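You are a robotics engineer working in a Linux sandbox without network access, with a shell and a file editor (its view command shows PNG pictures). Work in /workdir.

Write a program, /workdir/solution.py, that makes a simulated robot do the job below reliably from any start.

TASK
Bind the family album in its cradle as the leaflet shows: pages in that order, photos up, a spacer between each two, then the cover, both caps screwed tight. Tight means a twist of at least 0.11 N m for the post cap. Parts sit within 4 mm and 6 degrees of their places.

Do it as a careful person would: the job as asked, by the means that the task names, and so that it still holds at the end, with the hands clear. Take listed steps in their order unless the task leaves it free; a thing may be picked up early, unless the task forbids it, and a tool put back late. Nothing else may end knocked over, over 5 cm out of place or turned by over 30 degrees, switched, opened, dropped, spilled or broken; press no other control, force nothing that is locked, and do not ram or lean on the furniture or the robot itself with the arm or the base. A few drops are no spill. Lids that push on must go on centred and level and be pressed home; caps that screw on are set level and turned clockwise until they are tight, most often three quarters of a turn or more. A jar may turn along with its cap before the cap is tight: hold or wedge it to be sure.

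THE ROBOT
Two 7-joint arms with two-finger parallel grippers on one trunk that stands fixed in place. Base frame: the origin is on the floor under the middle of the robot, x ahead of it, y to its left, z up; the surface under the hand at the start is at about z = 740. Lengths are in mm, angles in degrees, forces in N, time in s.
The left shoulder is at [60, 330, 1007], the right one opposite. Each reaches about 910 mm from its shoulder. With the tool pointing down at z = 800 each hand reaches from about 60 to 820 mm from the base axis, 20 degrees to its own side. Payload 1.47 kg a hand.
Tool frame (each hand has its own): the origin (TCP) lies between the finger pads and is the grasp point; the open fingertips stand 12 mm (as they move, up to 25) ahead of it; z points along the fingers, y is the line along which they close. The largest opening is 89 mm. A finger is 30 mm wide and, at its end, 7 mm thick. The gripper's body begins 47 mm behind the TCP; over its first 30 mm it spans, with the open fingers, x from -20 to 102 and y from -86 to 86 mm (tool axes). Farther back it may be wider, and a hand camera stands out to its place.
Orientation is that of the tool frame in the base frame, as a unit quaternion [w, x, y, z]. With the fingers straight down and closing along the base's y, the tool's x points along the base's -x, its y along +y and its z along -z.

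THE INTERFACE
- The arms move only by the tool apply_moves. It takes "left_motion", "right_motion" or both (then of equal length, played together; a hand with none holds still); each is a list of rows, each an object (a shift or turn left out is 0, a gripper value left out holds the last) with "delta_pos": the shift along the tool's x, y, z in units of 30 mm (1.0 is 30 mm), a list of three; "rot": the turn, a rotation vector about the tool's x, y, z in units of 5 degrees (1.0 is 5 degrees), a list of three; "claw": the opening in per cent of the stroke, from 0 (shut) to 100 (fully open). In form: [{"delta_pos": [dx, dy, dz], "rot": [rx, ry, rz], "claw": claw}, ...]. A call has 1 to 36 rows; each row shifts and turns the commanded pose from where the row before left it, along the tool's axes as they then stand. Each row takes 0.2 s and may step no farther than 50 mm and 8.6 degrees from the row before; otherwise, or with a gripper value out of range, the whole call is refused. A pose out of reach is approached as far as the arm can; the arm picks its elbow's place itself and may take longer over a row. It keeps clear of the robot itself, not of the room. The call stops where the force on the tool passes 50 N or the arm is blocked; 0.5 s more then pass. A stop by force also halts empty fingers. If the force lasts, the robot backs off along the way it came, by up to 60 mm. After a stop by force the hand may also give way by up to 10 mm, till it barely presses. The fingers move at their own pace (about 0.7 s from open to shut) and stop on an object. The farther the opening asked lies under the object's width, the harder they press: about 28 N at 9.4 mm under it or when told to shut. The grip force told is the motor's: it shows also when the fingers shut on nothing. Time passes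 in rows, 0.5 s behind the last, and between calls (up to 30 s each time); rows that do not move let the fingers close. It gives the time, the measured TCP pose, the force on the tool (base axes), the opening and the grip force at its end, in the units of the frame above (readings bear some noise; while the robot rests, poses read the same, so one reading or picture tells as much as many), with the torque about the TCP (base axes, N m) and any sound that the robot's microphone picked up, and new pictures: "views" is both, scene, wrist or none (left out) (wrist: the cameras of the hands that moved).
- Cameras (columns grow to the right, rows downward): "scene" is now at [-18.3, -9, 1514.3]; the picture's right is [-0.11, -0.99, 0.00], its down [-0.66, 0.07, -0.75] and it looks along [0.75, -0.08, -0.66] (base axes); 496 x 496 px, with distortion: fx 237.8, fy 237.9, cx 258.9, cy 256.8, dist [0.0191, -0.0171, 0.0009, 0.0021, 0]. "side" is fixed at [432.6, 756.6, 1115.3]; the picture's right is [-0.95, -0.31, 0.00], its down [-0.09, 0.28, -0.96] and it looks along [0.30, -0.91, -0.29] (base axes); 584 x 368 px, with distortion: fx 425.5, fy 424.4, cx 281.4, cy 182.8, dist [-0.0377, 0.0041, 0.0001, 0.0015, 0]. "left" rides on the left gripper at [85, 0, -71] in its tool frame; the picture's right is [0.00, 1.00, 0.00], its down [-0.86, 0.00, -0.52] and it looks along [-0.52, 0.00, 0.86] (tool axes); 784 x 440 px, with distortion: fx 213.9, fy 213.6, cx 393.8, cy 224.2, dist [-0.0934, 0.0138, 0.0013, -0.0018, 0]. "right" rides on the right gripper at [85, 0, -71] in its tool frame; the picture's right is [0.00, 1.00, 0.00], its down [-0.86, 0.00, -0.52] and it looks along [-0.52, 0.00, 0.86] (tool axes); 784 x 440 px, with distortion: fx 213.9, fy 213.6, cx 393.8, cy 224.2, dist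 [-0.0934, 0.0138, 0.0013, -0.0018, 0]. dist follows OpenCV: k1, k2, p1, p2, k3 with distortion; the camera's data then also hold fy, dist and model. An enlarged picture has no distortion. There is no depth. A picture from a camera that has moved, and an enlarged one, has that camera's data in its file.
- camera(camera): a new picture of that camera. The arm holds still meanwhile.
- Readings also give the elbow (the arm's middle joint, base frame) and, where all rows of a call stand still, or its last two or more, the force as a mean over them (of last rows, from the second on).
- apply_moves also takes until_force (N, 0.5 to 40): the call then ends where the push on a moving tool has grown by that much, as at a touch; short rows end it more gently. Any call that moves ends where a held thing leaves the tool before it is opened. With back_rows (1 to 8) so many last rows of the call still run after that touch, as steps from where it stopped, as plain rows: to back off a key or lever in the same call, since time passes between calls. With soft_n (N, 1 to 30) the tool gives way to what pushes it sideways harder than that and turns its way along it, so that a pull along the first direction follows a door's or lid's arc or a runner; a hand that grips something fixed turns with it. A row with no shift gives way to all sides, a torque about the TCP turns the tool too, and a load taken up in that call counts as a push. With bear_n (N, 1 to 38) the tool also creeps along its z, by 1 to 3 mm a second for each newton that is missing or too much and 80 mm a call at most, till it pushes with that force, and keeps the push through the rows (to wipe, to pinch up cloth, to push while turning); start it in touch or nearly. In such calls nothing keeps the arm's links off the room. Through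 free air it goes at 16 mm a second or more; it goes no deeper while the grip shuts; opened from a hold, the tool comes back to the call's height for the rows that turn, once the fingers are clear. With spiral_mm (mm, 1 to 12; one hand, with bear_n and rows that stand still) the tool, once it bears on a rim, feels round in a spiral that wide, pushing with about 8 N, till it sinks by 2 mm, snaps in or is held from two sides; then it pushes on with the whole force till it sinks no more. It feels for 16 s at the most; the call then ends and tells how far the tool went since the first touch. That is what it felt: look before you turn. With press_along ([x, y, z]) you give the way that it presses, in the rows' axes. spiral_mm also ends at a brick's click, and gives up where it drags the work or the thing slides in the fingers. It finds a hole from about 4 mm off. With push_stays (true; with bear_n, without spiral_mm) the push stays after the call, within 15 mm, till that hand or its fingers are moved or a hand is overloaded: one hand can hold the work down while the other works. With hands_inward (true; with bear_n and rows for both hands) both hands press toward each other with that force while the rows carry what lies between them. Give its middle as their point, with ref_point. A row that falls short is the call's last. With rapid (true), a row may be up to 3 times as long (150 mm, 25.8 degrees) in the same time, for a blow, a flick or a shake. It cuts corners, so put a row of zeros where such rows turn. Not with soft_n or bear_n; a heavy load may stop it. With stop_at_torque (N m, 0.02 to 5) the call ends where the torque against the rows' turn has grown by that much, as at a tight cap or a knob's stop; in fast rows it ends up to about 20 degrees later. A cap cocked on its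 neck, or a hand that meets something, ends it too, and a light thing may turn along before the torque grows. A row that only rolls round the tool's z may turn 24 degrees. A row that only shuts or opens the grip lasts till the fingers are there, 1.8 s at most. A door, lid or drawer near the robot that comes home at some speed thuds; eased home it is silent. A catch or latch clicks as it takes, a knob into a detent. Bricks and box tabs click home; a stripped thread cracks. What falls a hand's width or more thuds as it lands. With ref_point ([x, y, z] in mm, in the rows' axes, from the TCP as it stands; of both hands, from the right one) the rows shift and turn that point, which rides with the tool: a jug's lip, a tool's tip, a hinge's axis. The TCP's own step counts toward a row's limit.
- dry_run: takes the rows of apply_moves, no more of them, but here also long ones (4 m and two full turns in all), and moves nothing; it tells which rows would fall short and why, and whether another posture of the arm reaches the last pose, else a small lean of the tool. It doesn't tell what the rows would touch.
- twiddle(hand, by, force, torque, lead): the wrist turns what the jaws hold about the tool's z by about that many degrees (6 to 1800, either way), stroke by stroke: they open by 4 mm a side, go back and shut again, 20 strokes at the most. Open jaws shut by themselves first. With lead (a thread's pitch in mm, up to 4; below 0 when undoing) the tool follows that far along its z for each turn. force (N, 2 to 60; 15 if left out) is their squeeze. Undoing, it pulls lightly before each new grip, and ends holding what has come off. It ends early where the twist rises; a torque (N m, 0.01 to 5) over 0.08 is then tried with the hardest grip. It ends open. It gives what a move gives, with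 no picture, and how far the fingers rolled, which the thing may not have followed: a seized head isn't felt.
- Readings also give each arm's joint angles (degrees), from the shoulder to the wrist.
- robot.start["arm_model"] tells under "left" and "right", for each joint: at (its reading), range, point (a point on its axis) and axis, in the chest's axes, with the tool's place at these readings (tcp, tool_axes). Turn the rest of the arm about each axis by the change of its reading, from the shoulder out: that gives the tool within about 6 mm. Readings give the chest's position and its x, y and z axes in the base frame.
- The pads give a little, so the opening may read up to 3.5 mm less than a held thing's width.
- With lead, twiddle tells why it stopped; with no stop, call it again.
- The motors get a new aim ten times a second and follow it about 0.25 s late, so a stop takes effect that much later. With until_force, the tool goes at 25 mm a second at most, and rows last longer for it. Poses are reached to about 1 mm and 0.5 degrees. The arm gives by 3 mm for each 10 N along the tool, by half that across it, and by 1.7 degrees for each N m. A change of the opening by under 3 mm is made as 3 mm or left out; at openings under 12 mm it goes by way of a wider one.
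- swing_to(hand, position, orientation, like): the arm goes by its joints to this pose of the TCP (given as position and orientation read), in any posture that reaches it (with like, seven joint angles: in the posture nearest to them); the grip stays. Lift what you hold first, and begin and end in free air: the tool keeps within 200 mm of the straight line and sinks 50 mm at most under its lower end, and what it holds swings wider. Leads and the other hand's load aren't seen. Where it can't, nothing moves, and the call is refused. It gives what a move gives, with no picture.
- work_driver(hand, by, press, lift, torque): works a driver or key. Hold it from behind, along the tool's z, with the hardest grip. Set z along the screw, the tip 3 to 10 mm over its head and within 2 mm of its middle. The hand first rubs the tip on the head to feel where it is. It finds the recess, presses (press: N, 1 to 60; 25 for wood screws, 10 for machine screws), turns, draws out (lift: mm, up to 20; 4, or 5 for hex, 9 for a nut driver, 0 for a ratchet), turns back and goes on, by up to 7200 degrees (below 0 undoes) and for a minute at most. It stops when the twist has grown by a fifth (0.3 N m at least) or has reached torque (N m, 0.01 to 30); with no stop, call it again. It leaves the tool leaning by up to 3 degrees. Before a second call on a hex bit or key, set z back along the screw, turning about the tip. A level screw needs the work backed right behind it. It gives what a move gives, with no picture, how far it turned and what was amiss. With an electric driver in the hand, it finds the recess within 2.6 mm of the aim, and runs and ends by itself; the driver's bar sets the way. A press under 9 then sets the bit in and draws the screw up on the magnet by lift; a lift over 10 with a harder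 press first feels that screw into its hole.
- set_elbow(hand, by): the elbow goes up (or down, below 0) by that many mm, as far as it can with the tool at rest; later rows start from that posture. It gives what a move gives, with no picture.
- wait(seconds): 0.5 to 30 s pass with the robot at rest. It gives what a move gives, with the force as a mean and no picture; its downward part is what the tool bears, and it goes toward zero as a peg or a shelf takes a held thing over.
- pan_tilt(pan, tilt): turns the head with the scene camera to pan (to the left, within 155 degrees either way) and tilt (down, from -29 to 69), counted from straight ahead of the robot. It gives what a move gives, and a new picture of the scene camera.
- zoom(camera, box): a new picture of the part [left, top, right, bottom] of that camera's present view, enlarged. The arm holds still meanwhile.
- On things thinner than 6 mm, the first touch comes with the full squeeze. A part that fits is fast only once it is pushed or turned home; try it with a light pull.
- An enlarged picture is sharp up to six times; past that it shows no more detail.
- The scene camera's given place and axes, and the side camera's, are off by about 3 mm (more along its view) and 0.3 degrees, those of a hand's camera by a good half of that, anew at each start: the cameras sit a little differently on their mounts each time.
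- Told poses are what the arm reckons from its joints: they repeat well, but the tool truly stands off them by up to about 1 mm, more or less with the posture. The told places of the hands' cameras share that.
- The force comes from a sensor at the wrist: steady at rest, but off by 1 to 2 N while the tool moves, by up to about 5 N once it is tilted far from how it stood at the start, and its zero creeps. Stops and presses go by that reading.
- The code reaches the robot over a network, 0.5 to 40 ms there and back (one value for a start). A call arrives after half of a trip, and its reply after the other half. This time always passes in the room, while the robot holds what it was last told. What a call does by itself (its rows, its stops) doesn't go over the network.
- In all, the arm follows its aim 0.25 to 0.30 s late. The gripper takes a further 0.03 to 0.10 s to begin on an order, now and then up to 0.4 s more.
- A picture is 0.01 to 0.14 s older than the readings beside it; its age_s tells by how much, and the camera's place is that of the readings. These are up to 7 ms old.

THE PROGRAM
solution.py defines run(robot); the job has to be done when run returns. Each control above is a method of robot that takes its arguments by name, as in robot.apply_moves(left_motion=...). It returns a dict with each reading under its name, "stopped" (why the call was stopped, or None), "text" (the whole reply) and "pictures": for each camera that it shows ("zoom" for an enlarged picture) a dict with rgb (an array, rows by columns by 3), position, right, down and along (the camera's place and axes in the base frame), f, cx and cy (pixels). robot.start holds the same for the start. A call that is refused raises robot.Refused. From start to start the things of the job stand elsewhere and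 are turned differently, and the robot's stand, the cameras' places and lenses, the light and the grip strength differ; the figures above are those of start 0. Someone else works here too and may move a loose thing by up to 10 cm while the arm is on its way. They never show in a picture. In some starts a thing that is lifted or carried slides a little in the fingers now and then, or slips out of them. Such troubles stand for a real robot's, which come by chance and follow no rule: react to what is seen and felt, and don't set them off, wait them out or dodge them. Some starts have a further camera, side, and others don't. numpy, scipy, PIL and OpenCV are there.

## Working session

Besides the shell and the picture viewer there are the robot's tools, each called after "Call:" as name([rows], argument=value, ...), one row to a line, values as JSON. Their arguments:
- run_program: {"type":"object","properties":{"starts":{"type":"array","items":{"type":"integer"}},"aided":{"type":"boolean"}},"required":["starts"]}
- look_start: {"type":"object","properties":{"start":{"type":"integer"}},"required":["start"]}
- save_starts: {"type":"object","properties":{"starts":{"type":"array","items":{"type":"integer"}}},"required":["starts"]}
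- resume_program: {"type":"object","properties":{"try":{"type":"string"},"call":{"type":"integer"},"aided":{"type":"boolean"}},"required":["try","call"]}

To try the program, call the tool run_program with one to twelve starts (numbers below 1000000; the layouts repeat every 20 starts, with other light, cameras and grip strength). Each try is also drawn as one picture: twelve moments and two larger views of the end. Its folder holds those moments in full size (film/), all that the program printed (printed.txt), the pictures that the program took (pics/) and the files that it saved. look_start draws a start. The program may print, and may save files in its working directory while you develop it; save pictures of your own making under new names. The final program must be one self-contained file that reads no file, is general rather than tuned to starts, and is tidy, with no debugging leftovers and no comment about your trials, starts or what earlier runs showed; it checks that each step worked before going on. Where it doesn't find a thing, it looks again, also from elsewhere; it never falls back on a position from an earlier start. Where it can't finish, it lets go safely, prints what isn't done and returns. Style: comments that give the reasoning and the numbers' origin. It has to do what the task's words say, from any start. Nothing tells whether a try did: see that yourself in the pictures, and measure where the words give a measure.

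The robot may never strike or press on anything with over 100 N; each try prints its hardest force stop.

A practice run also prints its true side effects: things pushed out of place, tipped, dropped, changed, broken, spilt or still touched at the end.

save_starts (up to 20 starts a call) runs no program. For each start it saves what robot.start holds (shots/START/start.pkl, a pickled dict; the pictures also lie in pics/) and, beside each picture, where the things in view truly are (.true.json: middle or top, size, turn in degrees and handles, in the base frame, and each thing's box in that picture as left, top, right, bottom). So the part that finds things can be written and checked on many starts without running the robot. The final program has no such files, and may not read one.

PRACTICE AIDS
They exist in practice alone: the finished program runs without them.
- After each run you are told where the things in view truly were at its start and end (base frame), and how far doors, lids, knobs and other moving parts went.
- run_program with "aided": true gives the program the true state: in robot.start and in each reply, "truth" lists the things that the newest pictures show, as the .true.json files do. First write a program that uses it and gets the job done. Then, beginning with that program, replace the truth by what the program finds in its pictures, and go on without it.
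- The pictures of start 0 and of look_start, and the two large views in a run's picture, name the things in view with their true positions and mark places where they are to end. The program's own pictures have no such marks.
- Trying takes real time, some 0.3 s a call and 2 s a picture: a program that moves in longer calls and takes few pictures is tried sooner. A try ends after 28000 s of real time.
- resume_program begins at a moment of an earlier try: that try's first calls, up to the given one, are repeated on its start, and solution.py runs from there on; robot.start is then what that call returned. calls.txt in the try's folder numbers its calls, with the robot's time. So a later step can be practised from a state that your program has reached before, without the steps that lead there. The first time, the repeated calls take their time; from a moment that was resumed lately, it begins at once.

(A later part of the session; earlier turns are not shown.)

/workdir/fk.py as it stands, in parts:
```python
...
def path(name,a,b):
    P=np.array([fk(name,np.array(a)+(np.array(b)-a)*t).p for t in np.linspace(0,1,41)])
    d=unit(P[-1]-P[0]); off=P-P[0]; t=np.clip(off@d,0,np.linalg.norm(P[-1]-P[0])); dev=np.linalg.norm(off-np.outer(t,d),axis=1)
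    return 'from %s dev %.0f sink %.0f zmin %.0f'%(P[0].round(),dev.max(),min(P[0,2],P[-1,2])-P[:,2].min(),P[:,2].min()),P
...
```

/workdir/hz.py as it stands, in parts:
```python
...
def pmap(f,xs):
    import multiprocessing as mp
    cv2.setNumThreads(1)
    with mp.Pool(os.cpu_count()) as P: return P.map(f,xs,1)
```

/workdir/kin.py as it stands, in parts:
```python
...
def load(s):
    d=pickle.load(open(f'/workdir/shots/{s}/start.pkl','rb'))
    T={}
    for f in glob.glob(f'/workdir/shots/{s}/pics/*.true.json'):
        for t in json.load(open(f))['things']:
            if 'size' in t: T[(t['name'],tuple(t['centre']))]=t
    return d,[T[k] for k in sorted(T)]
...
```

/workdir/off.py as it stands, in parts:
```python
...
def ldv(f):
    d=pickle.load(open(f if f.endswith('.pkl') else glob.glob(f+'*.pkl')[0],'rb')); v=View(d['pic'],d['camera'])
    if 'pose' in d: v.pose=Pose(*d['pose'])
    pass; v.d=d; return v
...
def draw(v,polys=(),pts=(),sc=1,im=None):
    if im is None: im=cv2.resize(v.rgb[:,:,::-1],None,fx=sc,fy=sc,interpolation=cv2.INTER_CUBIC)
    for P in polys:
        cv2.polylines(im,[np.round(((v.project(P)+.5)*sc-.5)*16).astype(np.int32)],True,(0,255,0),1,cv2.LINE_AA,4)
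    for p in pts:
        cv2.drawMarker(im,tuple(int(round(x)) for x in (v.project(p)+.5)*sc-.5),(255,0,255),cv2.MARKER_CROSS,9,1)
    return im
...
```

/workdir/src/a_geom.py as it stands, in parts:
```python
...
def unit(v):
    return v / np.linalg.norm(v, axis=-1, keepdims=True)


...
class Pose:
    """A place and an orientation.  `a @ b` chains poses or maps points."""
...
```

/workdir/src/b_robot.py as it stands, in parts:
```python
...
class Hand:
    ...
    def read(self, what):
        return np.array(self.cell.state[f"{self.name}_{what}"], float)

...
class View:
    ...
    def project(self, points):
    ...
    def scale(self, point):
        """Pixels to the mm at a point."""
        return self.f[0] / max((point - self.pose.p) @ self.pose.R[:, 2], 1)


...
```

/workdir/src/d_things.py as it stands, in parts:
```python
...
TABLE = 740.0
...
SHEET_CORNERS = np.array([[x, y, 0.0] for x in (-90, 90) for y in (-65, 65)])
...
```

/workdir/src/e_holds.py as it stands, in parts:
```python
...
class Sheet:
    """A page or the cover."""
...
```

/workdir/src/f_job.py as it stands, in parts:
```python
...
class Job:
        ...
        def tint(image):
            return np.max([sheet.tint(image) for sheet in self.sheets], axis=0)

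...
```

View /workdir/v/a.jpg

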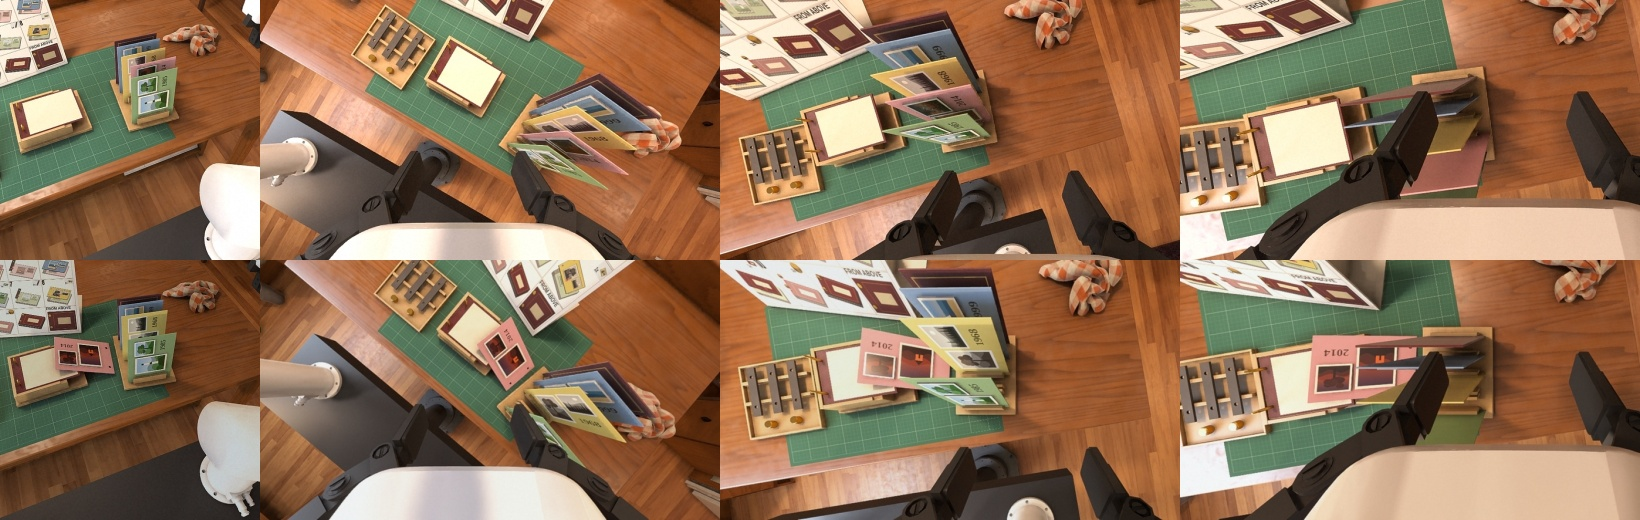

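```bash
cd /workdir && cat > hunt.py <<'E'
def rim_fit(views, images, places, turns, gap):
    """For many poses of a sheet: how well its rim fits, in the mean over the pictures."""
    corners = places[:, None] + np.einsum("nij,kj->nki", turns.as_matrix(), SHEET_CORNERS[[0, 1, 3, 2]])
    share = np.linspace(0.06, 0.94, 8)[:, None]
    fit = 0
    for view, image in zip(views, images):
        quad = view.project(corners).astype(np.float32)
        side = np.roll(quad, -1, 1) - quad
        area = side[:, 0, 0] * side[:, 1, 1] - side[:, 0, 1] * side[:, 1, 0]
        out = unit(side[..., ::-1] * np.float32([1, -1])) * (gap(view) * np.sign(area))[:, None, None]
        rim = quad[:, :, None] + share * side[:, :, None]
        inside, outside = (cv2.remap(image, (rim + way * out[:, :, None]).reshape(len(rim), -1, 2).astype(np.float32), None,
                                     cv2.INTER_LINEAR) for way in (-1, 1))
        contrast = ((inside - outside) ** 2) @ np.float32([0.36, 1, 1, 0])
        if MODE == 0:
            fit += (inside[..., 3] * contrast / (contrast + 0.04)).mean(1) / len(views)
        elif MODE == 1:
            fit += (inside[..., 3] - outside[..., 3]).mean(1) / len(views)
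        else:
            fit += ((inside[..., 3] - 0.5 * outside[..., 3]) * contrast / (contrast + 0.04)).mean(1) / len(views)
    return fit


def hunt(views, tint, middle, reach, seed=0):
    rng = np.random.default_rng(seed)
    places = middle + rng.uniform(-1, 1, (30000, 3)) * reach
    turns = Rotation.random(len(places), rng)
    layers = [np.dstack([view.tones, tint(cv2.GaussianBlur(view.tones, (0, 0), 0.7))]).astype(np.float32) for view in views]
    for blur, count in zip(np.geomspace(16, 1, 36), np.geomspace(3000, 150, 36).astype(int)):
        def gap(view):
            return max(blur * view.scale(middle), 1.2)
        images = [cv2.GaussianBlur(layer, (0, 0), 0.5 * gap(view)) for view, layer in zip(views, layers)]
        fit = rim_fit(views, images, places, turns, gap)
        lowest = places[:, 2] - np.abs(turns.as_matrix()[:, 2, :2]) @ [90, 65]
        fit -= 0.01 * np.maximum(TABLE - blur - lowest, 0)
        order = np.argsort(-fit)[:count]
        best = float(fit[order[0]]), Pose(places[order[0]], turns[order[0]].as_matrix())
        parents = np.repeat(order, 10)
        noise = rng.normal(size=(len(parents), 6)) * blur * rng.uniform(0, 1.5, (len(parents), 1))
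        places, turns = places[parents] + noise[:, :3], turns[parents] * Rotation.from_rotvec(noise[:, 3:] / 70)
    return best
E
cat > ht.py <<'E'
exec(open('hz.py').read()); exec(open('hunt.py').read())
import time
MODE=int(sys.argv[1]); PAT=sys.argv[2] if len(sys.argv)>2 else 'runs/056*'
def case(f):
    s=pickle.load(open(f,'rb')); d=os.path.dirname(f)
    s['views']=[ldv(d+'/'+t+'.pkl') for t in s['tags']]; s['sheet']=Sheet(s['known'][0][0],s['known'][0][1],2)
    k=int(f[-4]); T=[t for t in s['truth'] if t['name']==('album cover' if k==4 else 'album page')]
    s['T']=T[k%4] if len(T)==(1 if k==4 else 4) else None; s['TT']=T
    return s
def one(f):
    s=case(f); t0=time.time()
    mid=Pose(*s['rack']).p+[-40,60,100]
    sc,p=hunt(s['views'],s['sheet'].tint,mid,[240,330,100])
    T=s['T'] or min(s['TT'],key=lambda t:np.linalg.norm(t['centre']-p.p),default=None)
    tilt=np.degrees(np.arccos(abs(p.R[2,2])))
    err=np.linalg.norm(T['centre']-p.p) if T else -1
    return f,sc,(p.p,p.R),err,tilt,T and T.get('tilt',0),T and T['centre'],s['T'] is None,time.time()-t0
if __name__=='__main__':
    R=pmap(one,sorted(glob.glob(PAT+'/stray*.pk'))); pickle.dump(R,open('ht.pk','wb'))
    ok=0
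    for f,sc,p,err,tilt,tt,c,unk,t in R:
        good=0<=err<6 and abs(tilt-tt)<5; ok+=good
        if not good: print(f[14:17],f[-4],'%.2f err %.0f tilt %.0f/%s'%(sc,err,tilt,tt),c,p[0].round(),'?'*unk)
    print(ok,len(R),'time',np.mean([r[-1] for r in R]),'scores ok',np.round(sorted(r[1] for r in R if 0<=r[3]<6),2),'err',np.round(sorted(r[3] for r in R if 0<=r[3]<6),1))
E
time python ht.py 2
```

```text
320 0 0.29 err 1198 tilt 1/0 [82.0, -679.0, 2.0] [711. -26. 786.] 
320 1 0.46 err 7 tilt 0/180 [498.0, -18.0, 742.0] [499. -19. 749.] 
320 4 0.19 err 836 tilt 25/0 [630.0, 0.0, 1.0] [922. -91. 780.] 
321 0 0.33 err 316 tilt 2/85 [491.0, -330.0, 840.0] [561. -26. 785.] 
322 3 0.25 err 3 tilt 49/131 [443.0, -274.0, 822.0] [ 441. -276.  822.] 
323 0 0.35 err 309 tilt 0/71 [518.0, -169.0, 862.0] [561. 127. 783.] 
323 1 0.31 err 3 tilt 1/180 [347.0, -333.0, 742.0] [ 348. -333.  745.] 
323 2 0.25 err 13 tilt 62/63 [473.0, -267.0, 829.0] [ 475. -255.  835.] 
323 4 0.17 err 1082 tilt 67/0 [168.0, -345.0, 1.0] [688. 113. 831.] 
324 0 0.39 err 317 tilt 1/94 [593.0, -235.0, 840.0] [663.  70. 789.] 
324 1 0.41 err 4 tilt 1/180 [446.0, -8.0, 742.0] [448.  -8. 745.] 
324 4 0.21 err 1001 tilt 60/20 [220.0, -138.0, 40.0] [819.  14. 828.] 
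325 0 0.37 err 329 tilt 0/110 [511.0, -378.0, 860.0] [610. -73. 784.] 
325 1 0.27 err 328 tilt 6/107 [591.0, -389.0, 862.0] [616. -73. 777.] 
325 4 0.29 err 2 tilt 1/180 [564.0, -628.0, 741.0] [ 565. -628.  740.] 
328 1 0.22 err 960 tilt 5/180 [189.0, -278.0, 2.0] [670.  27. 775.] 
330 0 0.42 err 352 tilt 0/110 [455.0, -257.0, 860.0] [559.  71. 788.] 
330 1 0.28 err 825 tilt 5/180 [342.0, -62.0, 2.0] [564.  74. 785.] 
332 0 0.36 err 264 tilt 1/75 [458.0, -165.0, 828.0] [563.  73. 785.] 
332 3 0.28 err 290 tilt 5/104 [471.0, -196.0, 838.0] [566.  74. 795.] 
339 0 0.39 err 321 tilt 1/71 [587.0, -337.0, 862.0] [610. -26. 786.] 
339 1 0.22 err 258 tilt 6/93 [513.0, -249.0, 847.0] [616. -22. 777.] 
339 2 0.33 err 5 tilt 0/180 [405.0, -396.0, 742.0] [ 402. -394.  739.] 
339 4 0.16 err 321 tilt 66/136 [640.0, -350.0, 820.0] [802. -74. 799.] 
14 38 time 4.246219101705049 scores ok [0.25 0.29 0.29 0.3  0.31 0.32 0.33 0.33 0.34 0.36 0.36 0.37 0.38 0.38 0.39 0.41 0.41 0.46 0.62] err [1.  1.1 1.2 1.4 1.6 1.8 2.3 2.5 2.6 2.6 2.6 2.8 2.9 3.  3.  3.4 3.5 4.7 4.7]
real	1m21.931s
user	2m32.825s
sys	0m5.785s
```

```bash
cd /workdir && cat > ht2.py <<'E'
exec(open('ht.py').read().split("def one(f)")[0])
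def one(f):
    s=case(f); T=s['T']
    if T is None or T['centre'][2]<700: return None
    sc,p=hunt(s['views'],s['sheet'].tint,np.array(T['centre']),[5,5,5]) if 0 else (0,0)
    # pose from the truth: try the readings of yaw and tilt
    c=np.array(T['centre']); best=[]
    rng=np.random.default_rng(0); turns=Rotation.random(3000000,rng); M=turns.as_matrix()
    ok=(np.abs(np.degrees(np.arccos(M[:,2,2]))-T.get('tilt',0))<3)&(np.abs(np.abs(M[:,2,:2])@[90,65]-(T['foot_top_z'][1]-T['foot_top_z'][0])/2)<5) if 'foot_top_z' in T else M[:,2,2]**2>0.998
    turns=turns[ok][:20000]; places=c+rng.normal(size=(len(turns),3))*1.5
    views=s['views']; tint=s['sheet'].tint
    layers=[np.dstack([v.tones,tint(v.tones)]).astype(np.float32) for v in views]
    for blur in np.geomspace(4,1,10):
        gap=lambda v:max(blur*v.scale(c),1.2)
        fit=rim_fit(views,[cv2.GaussianBlur(l,(0,0),.5*gap(v)) for v,l in zip(views,layers)],places,turns,gap)-0.002*np.sum((places-c)**2,1)/4
        o=np.argsort(-fit)[:200]; p=Pose(places[o[0]],turns[o[0]].as_matrix()); sc=fit[o[0]]
        par=np.repeat(o,10); n=rng.normal(size=(2000,6))*blur*.4
        places,turns=places[par]+n[:,:3],turns[par]*Rotation.from_rotvec(n[:,3:]/70)
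    return f,(p.p,p.R),sc
if __name__=='__main__':
    R=[r for r in pmap(one,sorted(glob.glob(PAT+'/stray*.pk'))) if r]; pickle.dump({f:p for f,p,_ in R},open('gt.pk','wb'))
    tiles=[]
    for f,p,sc in R:
        s=case(f); p=Pose(*p); ims=[]
        for v in s['views'][:3:2]:
            im=draw(v,[p@OUT]); c=v.project(p.p).astype(int); r=int(130*v.scale(p.p)); im=cv2.copyMakeBorder(im,400,400,400,400,0)[c[1]+400-r:c[1]+400+r,c[0]+400-r:c[0]+400+r]
            ims.append(cv2.resize(im,(150,150),interpolation=cv2.INTER_AREA))
        im=np.hstack(ims); cv2.putText(im,'%s/%s %.2f'%(f[14:17],f[-4],sc),(2,12),0,.45,(0,255,255),1); tiles.append(im)
    while len(tiles)%5: tiles.append(tiles[0]*0)
    cv2.imwrite('v/a.jpg',np.vstack([np.hstack(tiles[i:i+5]) for i in range(0,len(tiles),5)]))
E
time python ht2.py 2
```

```text
real	0m29.234s
user	0m52.131s
sys	0m3.914s
```

View /workdir/v/a.jpg

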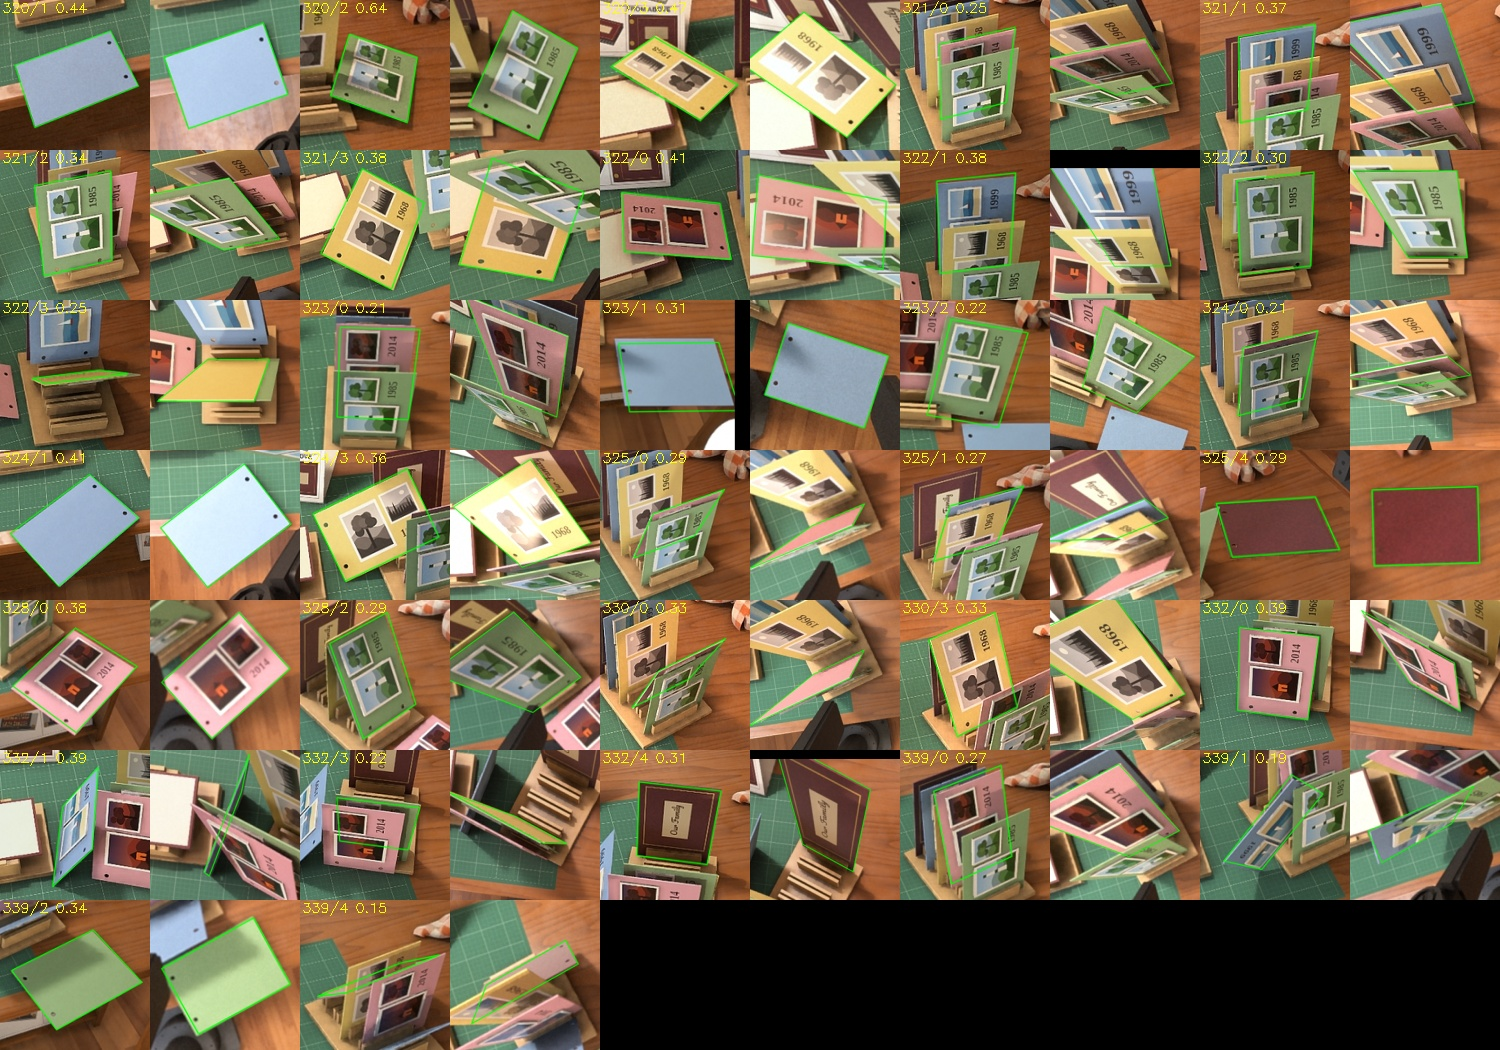

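```bash
cd /workdir; cat final.sh; cat mk.sh; ls src; wc -l src/*.py; sh final.sh; wc -l solution.py; python -c "import ast;ast.parse(open('solution.py').read())"
```

```text
cat src/a_geom.py src/b_robot.py src/c_see.py src/d_things.py src/e_holds.py src/f_job.py src/g_small.py | grep -v '^ *DBG(' > solution.py
python -c "import ast;ast.parse(open('solution.py').read())"; wc solution.py; grep -n 'DBG\|_sys' solution.py
cat src/a_geom.py src/b_robot.py src/c_see.py src/d_things.py src/e_holds.py src/f_job.py src/g_small.py src/dev.py $@ > solution.py; python -m pyflakes solution.py 2>/dev/null; python -c "import ast;ast.parse(open('solution.py').read())"
a_geom.py
b_robot.py
c_see.py
d_things.py
dev.py
drop.py
e_holds.py
e_job.py
e_job_old.py
f_job.py
g_small.py
res.py
tab.py
x0.py
x1.py
x10.py
x11.py
x2.py
x3.py
x4.py
x5.py
x6.py
x7.py
x8.py
x9.py
    98 src/a_geom.py
   269 src/b_robot.py
   121 src/c_see.py
   155 src/d_things.py
    30 src/dev.py
    25 src/drop.py
    96 src/e_holds.py
   514 src/e_job.py
   514 src/e_job_old.py
   414 src/f_job.py
   358 src/g_small.py
    11 src/res.py
     1 src/tab.py
    37 src/x0.py
    81 src/x1.py
    16 src/x10.py
    24 src/x11.py
    43 src/x2.py
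    13 src/x3.py
    14 src/x4.py
    34 src/x5.py
    12 src/x6.py
     9 src/x7.py
    12 src/x8.py
    21 src/x9.py
  2922 total
 1492  8864 71595 solution.py
1492 solution.py
```

```bash
cd /workdir; cat src/a_geom.py src/b_robot.py
```

```text
"""Bind the family album: four pages with spacers between them, the cover, two caps.

The right hand lifts each sheet out of the rack from above and passes it to the left
hand, which lays it over the posts from the robot's side (the rack leaves no room for
a level right hand).  The right hand's camera lines holes and posts up meanwhile.
The left hand sets the spacers and the caps under its own camera.

Lengths are in mm and angles in degrees, in the base frame unless said otherwise.
"""
import copy
import itertools
from contextlib import suppress

import cv2
import numpy as np
from scipy.optimize import linear_sum_assignment
from scipy.spatial.transform import Rotation

X, Y, Z = np.eye(3)


class Trouble(Exception):
    """A step did not work."""


class Refusal(Trouble):
    """The robot would not do a call, and nothing moved."""


# ---------------------------------------------------------------- geometry

def unit(v):
    return v / np.linalg.norm(v, axis=-1, keepdims=True)


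def turn(axis, degrees):
    return Rotation.from_rotvec(unit(np.asarray(axis, float)) * np.radians(degrees)).as_matrix()


def heading(v):
    return np.degrees(np.arctan2(v[1], v[0]))


def level(degrees):
    """The level unit vector with this heading."""
    return turn(Z, degrees) @ X


def axes(x, z):
    return np.column_stack([x, np.cross(z, x), z])


class Pose:
    """A place and an orientation.  `a @ b` chains poses or maps points."""

    def __init__(self, p, R=np.eye(3)):
        self.p, self.R = np.array(p, float), np.array(R, float)

    def __matmul__(self, other):
        if isinstance(other, Pose):
            return Pose(self.p + self.R @ other.p, self.R @ other.R)
        return np.asarray(other, float) @ self.R.T + self.p

    def inverse(self):
        return Pose(-self.R.T @ self.p, self.R.T)

    def shifted(self, by):
        return Pose(self.p + by, self.R)

    def at_height(self, z):
        return Pose([self.p[0], self.p[1], z], self.R)

    def backed(self, by):
        """Moved back along its own z."""
        return self.shifted(-by * self.R[:, 2])

    def turned(self, axis, degrees, about=None):
        about = self.p if about is None else about
        R = turn(axis, degrees)
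        return Pose(about + R @ (self.p - about), R @ self.R)

    def twist_to(self, other):
        """The rotation vector (degrees, own axes) that leads to the other orientation."""
        return Rotation.from_matrix(self.R.T @ other.R).as_rotvec(degrees=True)

    def toward(self, other, share):
        R = Rotation.from_rotvec(self.twist_to(other) * share, degrees=True).as_matrix()
        return Pose(self.p + (other.p - self.p) * share, self.R @ R)

    def gap(self, other):
        return np.linalg.norm(other.p - self.p), np.linalg.norm(self.twist_to(other))


def downward(camera_heading, lean=0):
    """Fingers down, the camera on the given side, the tips swung that way by `lean`."""
    x = level(camera_heading)
    return turn(np.cross(x, Z), lean) @ axes(x, -Z)


# ---------------------------------------------------------------- the robot

# Link lengths, read off robot.start["arm_model"] with all joints at zero: (along, across).
UPPER_ARM, FOREARM, WRIST = (293.0, 52.5), (342.5, 77.5), (247.0, 76.0)
FULL_STRETCH = 645   # shoulder to wrist; the straight arm spans 648.8
EASY_STRETCH = 628   # up to here the elbow is bent enough to follow rows well
STROKE = 89.0        # the largest opening
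TIP = 24.0           # nearly shut fingertips stand this far ahead of the TCP
ROW_TIME = 0.2
LENS = np.array([85.0, 0, -71])   # a hand's camera in the tool frame; it looks 31 degrees inward


class Hand:
    """One arm with its gripper.  Rows are relative, so it keeps the commanded pose."""

    def __init__(self, cell, name):
        self.cell, self.name = cell, name
        self.side = 1 if name == "right" else -1
        model = cell.state["arm_model"][name]
        self.low, self.high = np.array(model["range"]).T
        self.shoulder = np.array(cell.state["chest position"]) + model["point"][0]
        self.aim = self.pose
        self.mount_error = np.zeros(3)   # of its camera, in the tool's axes
        self.load = None                 # the pose of what it holds, in the tool frame
        self.way_back = []               # the poses passed since that was taken

    def read(self, what):
        return np.array(self.cell.state[f"{self.name}_{what}"], float)

    @property
    def pose(self):
        w, x, y, z = self.read("orientation")
        return Pose(self.read("position"), Rotation.from_quat([x, y, z, w]).as_matrix())

    @property
    def width(self):
        return float(self.read("width"))

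    @property
    def holds(self):
        return self.load is not None and self.width > 1

    def stretch(self, pose):
        """The least distance from shoulder to wrist with which a pose can be held."""
        d = pose.backed(WRIST[0]).p - self.shoulder
        along = d @ pose.R[:, 2]
        return np.hypot(along, np.sqrt(d @ d - along ** 2) - WRIST[1])

    def least_lean(self, *pose_makers, least=0):
        """The least lean with which all these poses (functions of it) are in easy reach."""
        leans = range(least, 37, 2)
        stretch = [max(self.stretch(make(lean)) for make in pose_makers) for lean in leans]
        return leans[np.argmin(np.maximum(stretch, EASY_STRETCH))]

    def azimuth(self, point):
        return heading(point - self.shoulder)

    def postures(self, pose):
        """All joint sets that reach a pose, with elbow and wrist places.

        The last joint fixes the wrist.  The forearm then has to be square to the sixth
        axis and at a known angle to the line from the shoulder, which leaves two ways.
        """
        def dot(a, b):
            return (a * b).sum(-1, keepdims=True)

        def angle(a, b, about):
            return np.arctan2(dot(np.cross(a, b), about), dot(a, b))

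        x, y, z = pose.R.T
        q7 = np.radians(np.arange(-174, 175, 1.0))[:, None]
        c, s = np.cos(q7 * self.side), np.sin(q7 * self.side)
        x6, y6 = s * y - c * x, -s * x - c * y
        wrist = pose.p - WRIST[0] * z + WRIST[1] * x6
        span = np.linalg.norm(wrist - self.shoulder, axis=1, keepdims=True)
        line = (wrist - self.shoulder) / span
        upper, fore = np.hypot(*UPPER_ARM), np.hypot(*FOREARM)
        found = []
        with np.errstate(invalid="ignore"):
            cone = (np.arccos((fore ** 2 + span ** 2 - upper ** 2) / (2 * fore * span))
                    + np.arctan2(FOREARM[1], FOREARM[0]))
            a, b = dot(line, z), dot(line, x6)
            for way, flip in itertools.product((1, -1), repeat=2):
                q6 = -np.arctan2(b, a) - way * np.arccos(np.cos(cone) / np.hypot(a, b))
                z5 = np.cos(q6) * z - np.sin(q6) * x6
                x4 = np.cos(cone) * unit(z5 - dot(z5, line) * line) - np.sin(cone) * line
                y4 = np.cross(z5, x4)
                elbow = wrist - FOREARM[0] * z5 + FOREARM[1] * x4
                up = unit(elbow - self.shoulder)
                z3 = (UPPER_ARM[0] * up - UPPER_ARM[1] * np.cross(y4, up)) / upper
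                q1 = np.arctan2(flip * z3[:, 1:2], flip * z3[:, :1])
                y2 = np.hstack([-np.sin(q1), np.cos(q1), 0 * q1])
                q = np.degrees(np.hstack([
                    self.side * q1, flip * np.arccos(z3[:, 2:]), self.side * angle(y2, y4, z3),
                    angle(z3, z5, y4) % (2 * np.pi), self.side * angle(y4, y6, z5),
                    (q6 + np.pi) % (2 * np.pi) - np.pi, q7]))
                found.append(np.hstack([q, elbow])[((q > self.low) & (q < self.high)).all(1)])
        found = np.vstack(found)
        return found[:, :7], found[:, 7:]

    def swing_once(self, pose):
        """Go by the joints, into the plainest posture: elbow up, joints off their ends."""
        q, elbow = self.postures(pose)
        if not len(q):
            raise Trouble(f"the {self.name} hand cannot reach {pose.p.round()}")
        room = np.minimum(q - self.low, self.high - q).min(1)
        # A sixth joint below zero would hang the wrist under a level tool.
        merit = np.minimum(room, 45) + elbow[:, 2] / 5 - np.abs(q[:, 2]) / 4 - 200 * (q[:, 5] < 10)
        x, y, z, w = Rotation.from_matrix(pose.R).as_quat()
        reply = self.cell.call("swing_to", hand=self.name, position=pose.p.tolist(),
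                               orientation=[w, x, y, z], like=q[np.argmax(merit)].tolist())
        self.arrive(pose, reply["stopped"])

    def swing(self, pose):
        """A swing that would stray too far is refused: then untwist the arm and come nearer."""
        for _ in range(3):
            with suppress(Refusal):
                return self.swing_once(pose)
            with suppress(Trouble):
                self.swing_once(self.aim)
            way = (pose.p - self.aim.p) * [1, 1, 0]
            self.move(self.aim.shifted(way * 90 / max(np.linalg.norm(way), 90)))
        self.swing_once(pose)

    def move(self, *poses, speed=200, spin=40, width=None, **stops):
        """Go straight through the poses (mm/s, degrees/s).  With a stop condition,
        tell whether it was met; any other stop is trouble."""
        rows, last = [], self.aim
        for goal in poses:
            far, round_ = last.gap(goal)
            count = max(1, int(np.ceil(max(far / speed, round_ / spin) / ROW_TIME - 0.01)))
            start = last
            for i in range(count):
                # The robot takes rows to a tenth of a mm and degree; the rest goes into the next.
                step = start.toward(goal, (i + 1) / count)
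                shift, twist = (last.inverse() @ step.p).round(1), last.twist_to(step).round(1)
                last = last @ Pose(shift, Rotation.from_rotvec(twist, degrees=True).as_matrix())
                row = {"delta_pos": (shift / 30).tolist(), "rot": (twist / 5).tolist()}
                if width is not None:
                    row["claw"] = min(100, 100 * width / STROKE)
                rows.append((row, last))
        for first in range(0, len(rows), 36):
            part = rows[first:first + 36]
            motion = {f"{self.name}_motion": [row for row, _ in part]}
            stopped = self.cell.call("apply_moves", **motion, **stops)["stopped"]
            if stopped and stops and "asked" in stopped:
                self.aim = self.pose
                return True
            self.arrive(part[-1][1], stopped)
        return False

    def arrive(self, goal, stopped):
        far, round_ = self.pose.gap(goal)
        if stopped or far > 6 or round_ > 3:
            self.aim = self.pose
            raise Trouble(f"the {self.name} hand did not get to {goal.p.round()}: "
                          f"{stopped or f'{far:.0f} mm and {round_:.0f} degrees short'}")
        self.aim = goal

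    def raise_elbow(self):
        """Rows may leave the elbow thrown inward, in the other arm's way."""
        with suppress(Refusal):
            self.cell.call("set_elbow", hand=self.name, by=200)

    def grip(self, width):
        self.move(self.aim, width=width)

    def carry(self, *poses, **pace):
        self.move(*poses, **pace)
        self.way_back += poses

    def put_back(self):
        """Go back the way it came, and feel for the end."""
        place, *way = self.way_back
        self.rise(way[-1].p[2] if way else 0)
        self.move(*way[::-1], speed=100, spin=30)
        self.move(place, until_force=3)
        self.load = None

    def rise(self, z):
        """Go up to a height, and in toward the shoulder where the reach asks for it."""
        goal = self.aim.at_height(max(z, self.aim.p[2]))
        for _ in range(30):
            if self.stretch(goal) > EASY_STRETCH:
                goal = goal.shifted(-10 * level(self.azimuth(goal.p)))
        try:
            self.move(goal)
        except Trouble:
            # Close to the trunk the arm may stop a little short, which is high enough.
            if self.pose.p[2] < z - 50:
                raise


def tones(rgb):
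    """Brightness and two colour ratios, as logarithms: contrasts then hold in any light."""
    r, g, b = np.moveaxis(np.log(rgb.astype(np.float32) + 16), -1, 0)
    return np.dstack([(r + g + b) / 3, r - g, g - b])


class View:
    """A picture with its camera's geometry."""

    def __init__(self, picture, camera):
        self.rgb, self.camera = picture["rgb"], camera
        self.tones = tones(self.rgb)
        self.pose = Pose(picture["position"],
                         np.column_stack([picture[k] for k in ("right", "down", "along")]))
        self.f = np.array([picture["f"], picture.get("fy", picture["f"])])
        self.centre = np.array([picture["cx"], picture["cy"]])
        self.dist = picture.get("dist")

    def project(self, points):
        q = (np.asarray(points, float) - self.pose.p) @ self.pose.R
        xy = q[..., :2] / np.maximum(q[..., 2:], 1)
        if self.dist is not None:
            # Only used to aim a zoom, so the radial terms are enough.
            r2 = np.minimum((xy ** 2).sum(-1, keepdims=True), 5)
            xy = xy * (1 + self.dist[0] * r2 + self.dist[1] * r2 ** 2)
        return self.centre + self.f * xy

    def scale(self, point):
        """Pixels to the mm at a point."""
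        return self.f[0] / max((point - self.pose.p) @ self.pose.R[:, 2], 1)


class Cell:
    """The robot with its latest readings and its cameras."""

    def __init__(self, robot):
        self.robot, self.state = robot, dict(robot.start)
        self.left, self.right = Hand(self, "left"), Hand(self, "right")
        self.hands = {"left": self.left, "right": self.right}
        self.cameras = {name: View(shot, name) for name, shot in robot.start["pictures"].items()}
        self.mounts = {name: hand.pose.inverse() @ self.cameras[name].pose
                       for name, hand in self.hands.items()}

    def call(self, control, **arguments):
        try:
            reply = getattr(self.robot, control)(**arguments)
        except self.robot.Refused as why:
            raise Refusal(f"{control} was refused: {why}") from None
        self.state.update(reply)
        return reply

    def turn_head(self, point):
        d = point - self.cameras["scene"].pose.p
        tilt = np.degrees(np.arctan2(-d[2], np.hypot(d[0], d[1])))
        reply = self.call("pan_tilt", pan=float(heading(d)), tilt=float(min(tilt, 68)))
        self.cameras["scene"] = View(reply["pictures"]["scene"], "scene")

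    def look(self, camera, points, margin):
        """An enlarged picture that holds the points and a margin round them."""
        whole = self.cameras[camera]
        if camera in self.hands:
            whole.pose = self.hands[camera].pose @ self.mounts[camera]
        ring = margin * np.array([level(a) for a in range(0, 360, 45)])
        pixels = whole.project((np.reshape(points, (-1, 1, 3)) + ring).reshape(-1, 3))
        size = np.array(whole.rgb.shape[1::-1])
        low, high = np.clip(pixels.min(0), 0, size), np.clip(pixels.max(0), 0, size)
        half = np.maximum(high - low, size / 6) / 2   # pictures are sharp up to six times
        middle = np.clip((low + high) / 2, half, size - half)
        box = np.round([*(middle - half), *(middle + half)]).astype(int).tolist()
        view = View(self.call("zoom", camera=camera, box=box)["pictures"]["zoom"], camera)
        if camera in self.hands:
            hand = self.hands[camera]
            view.pose = view.pose.shifted(hand.pose.R @ hand.mount_error)
        return view
```

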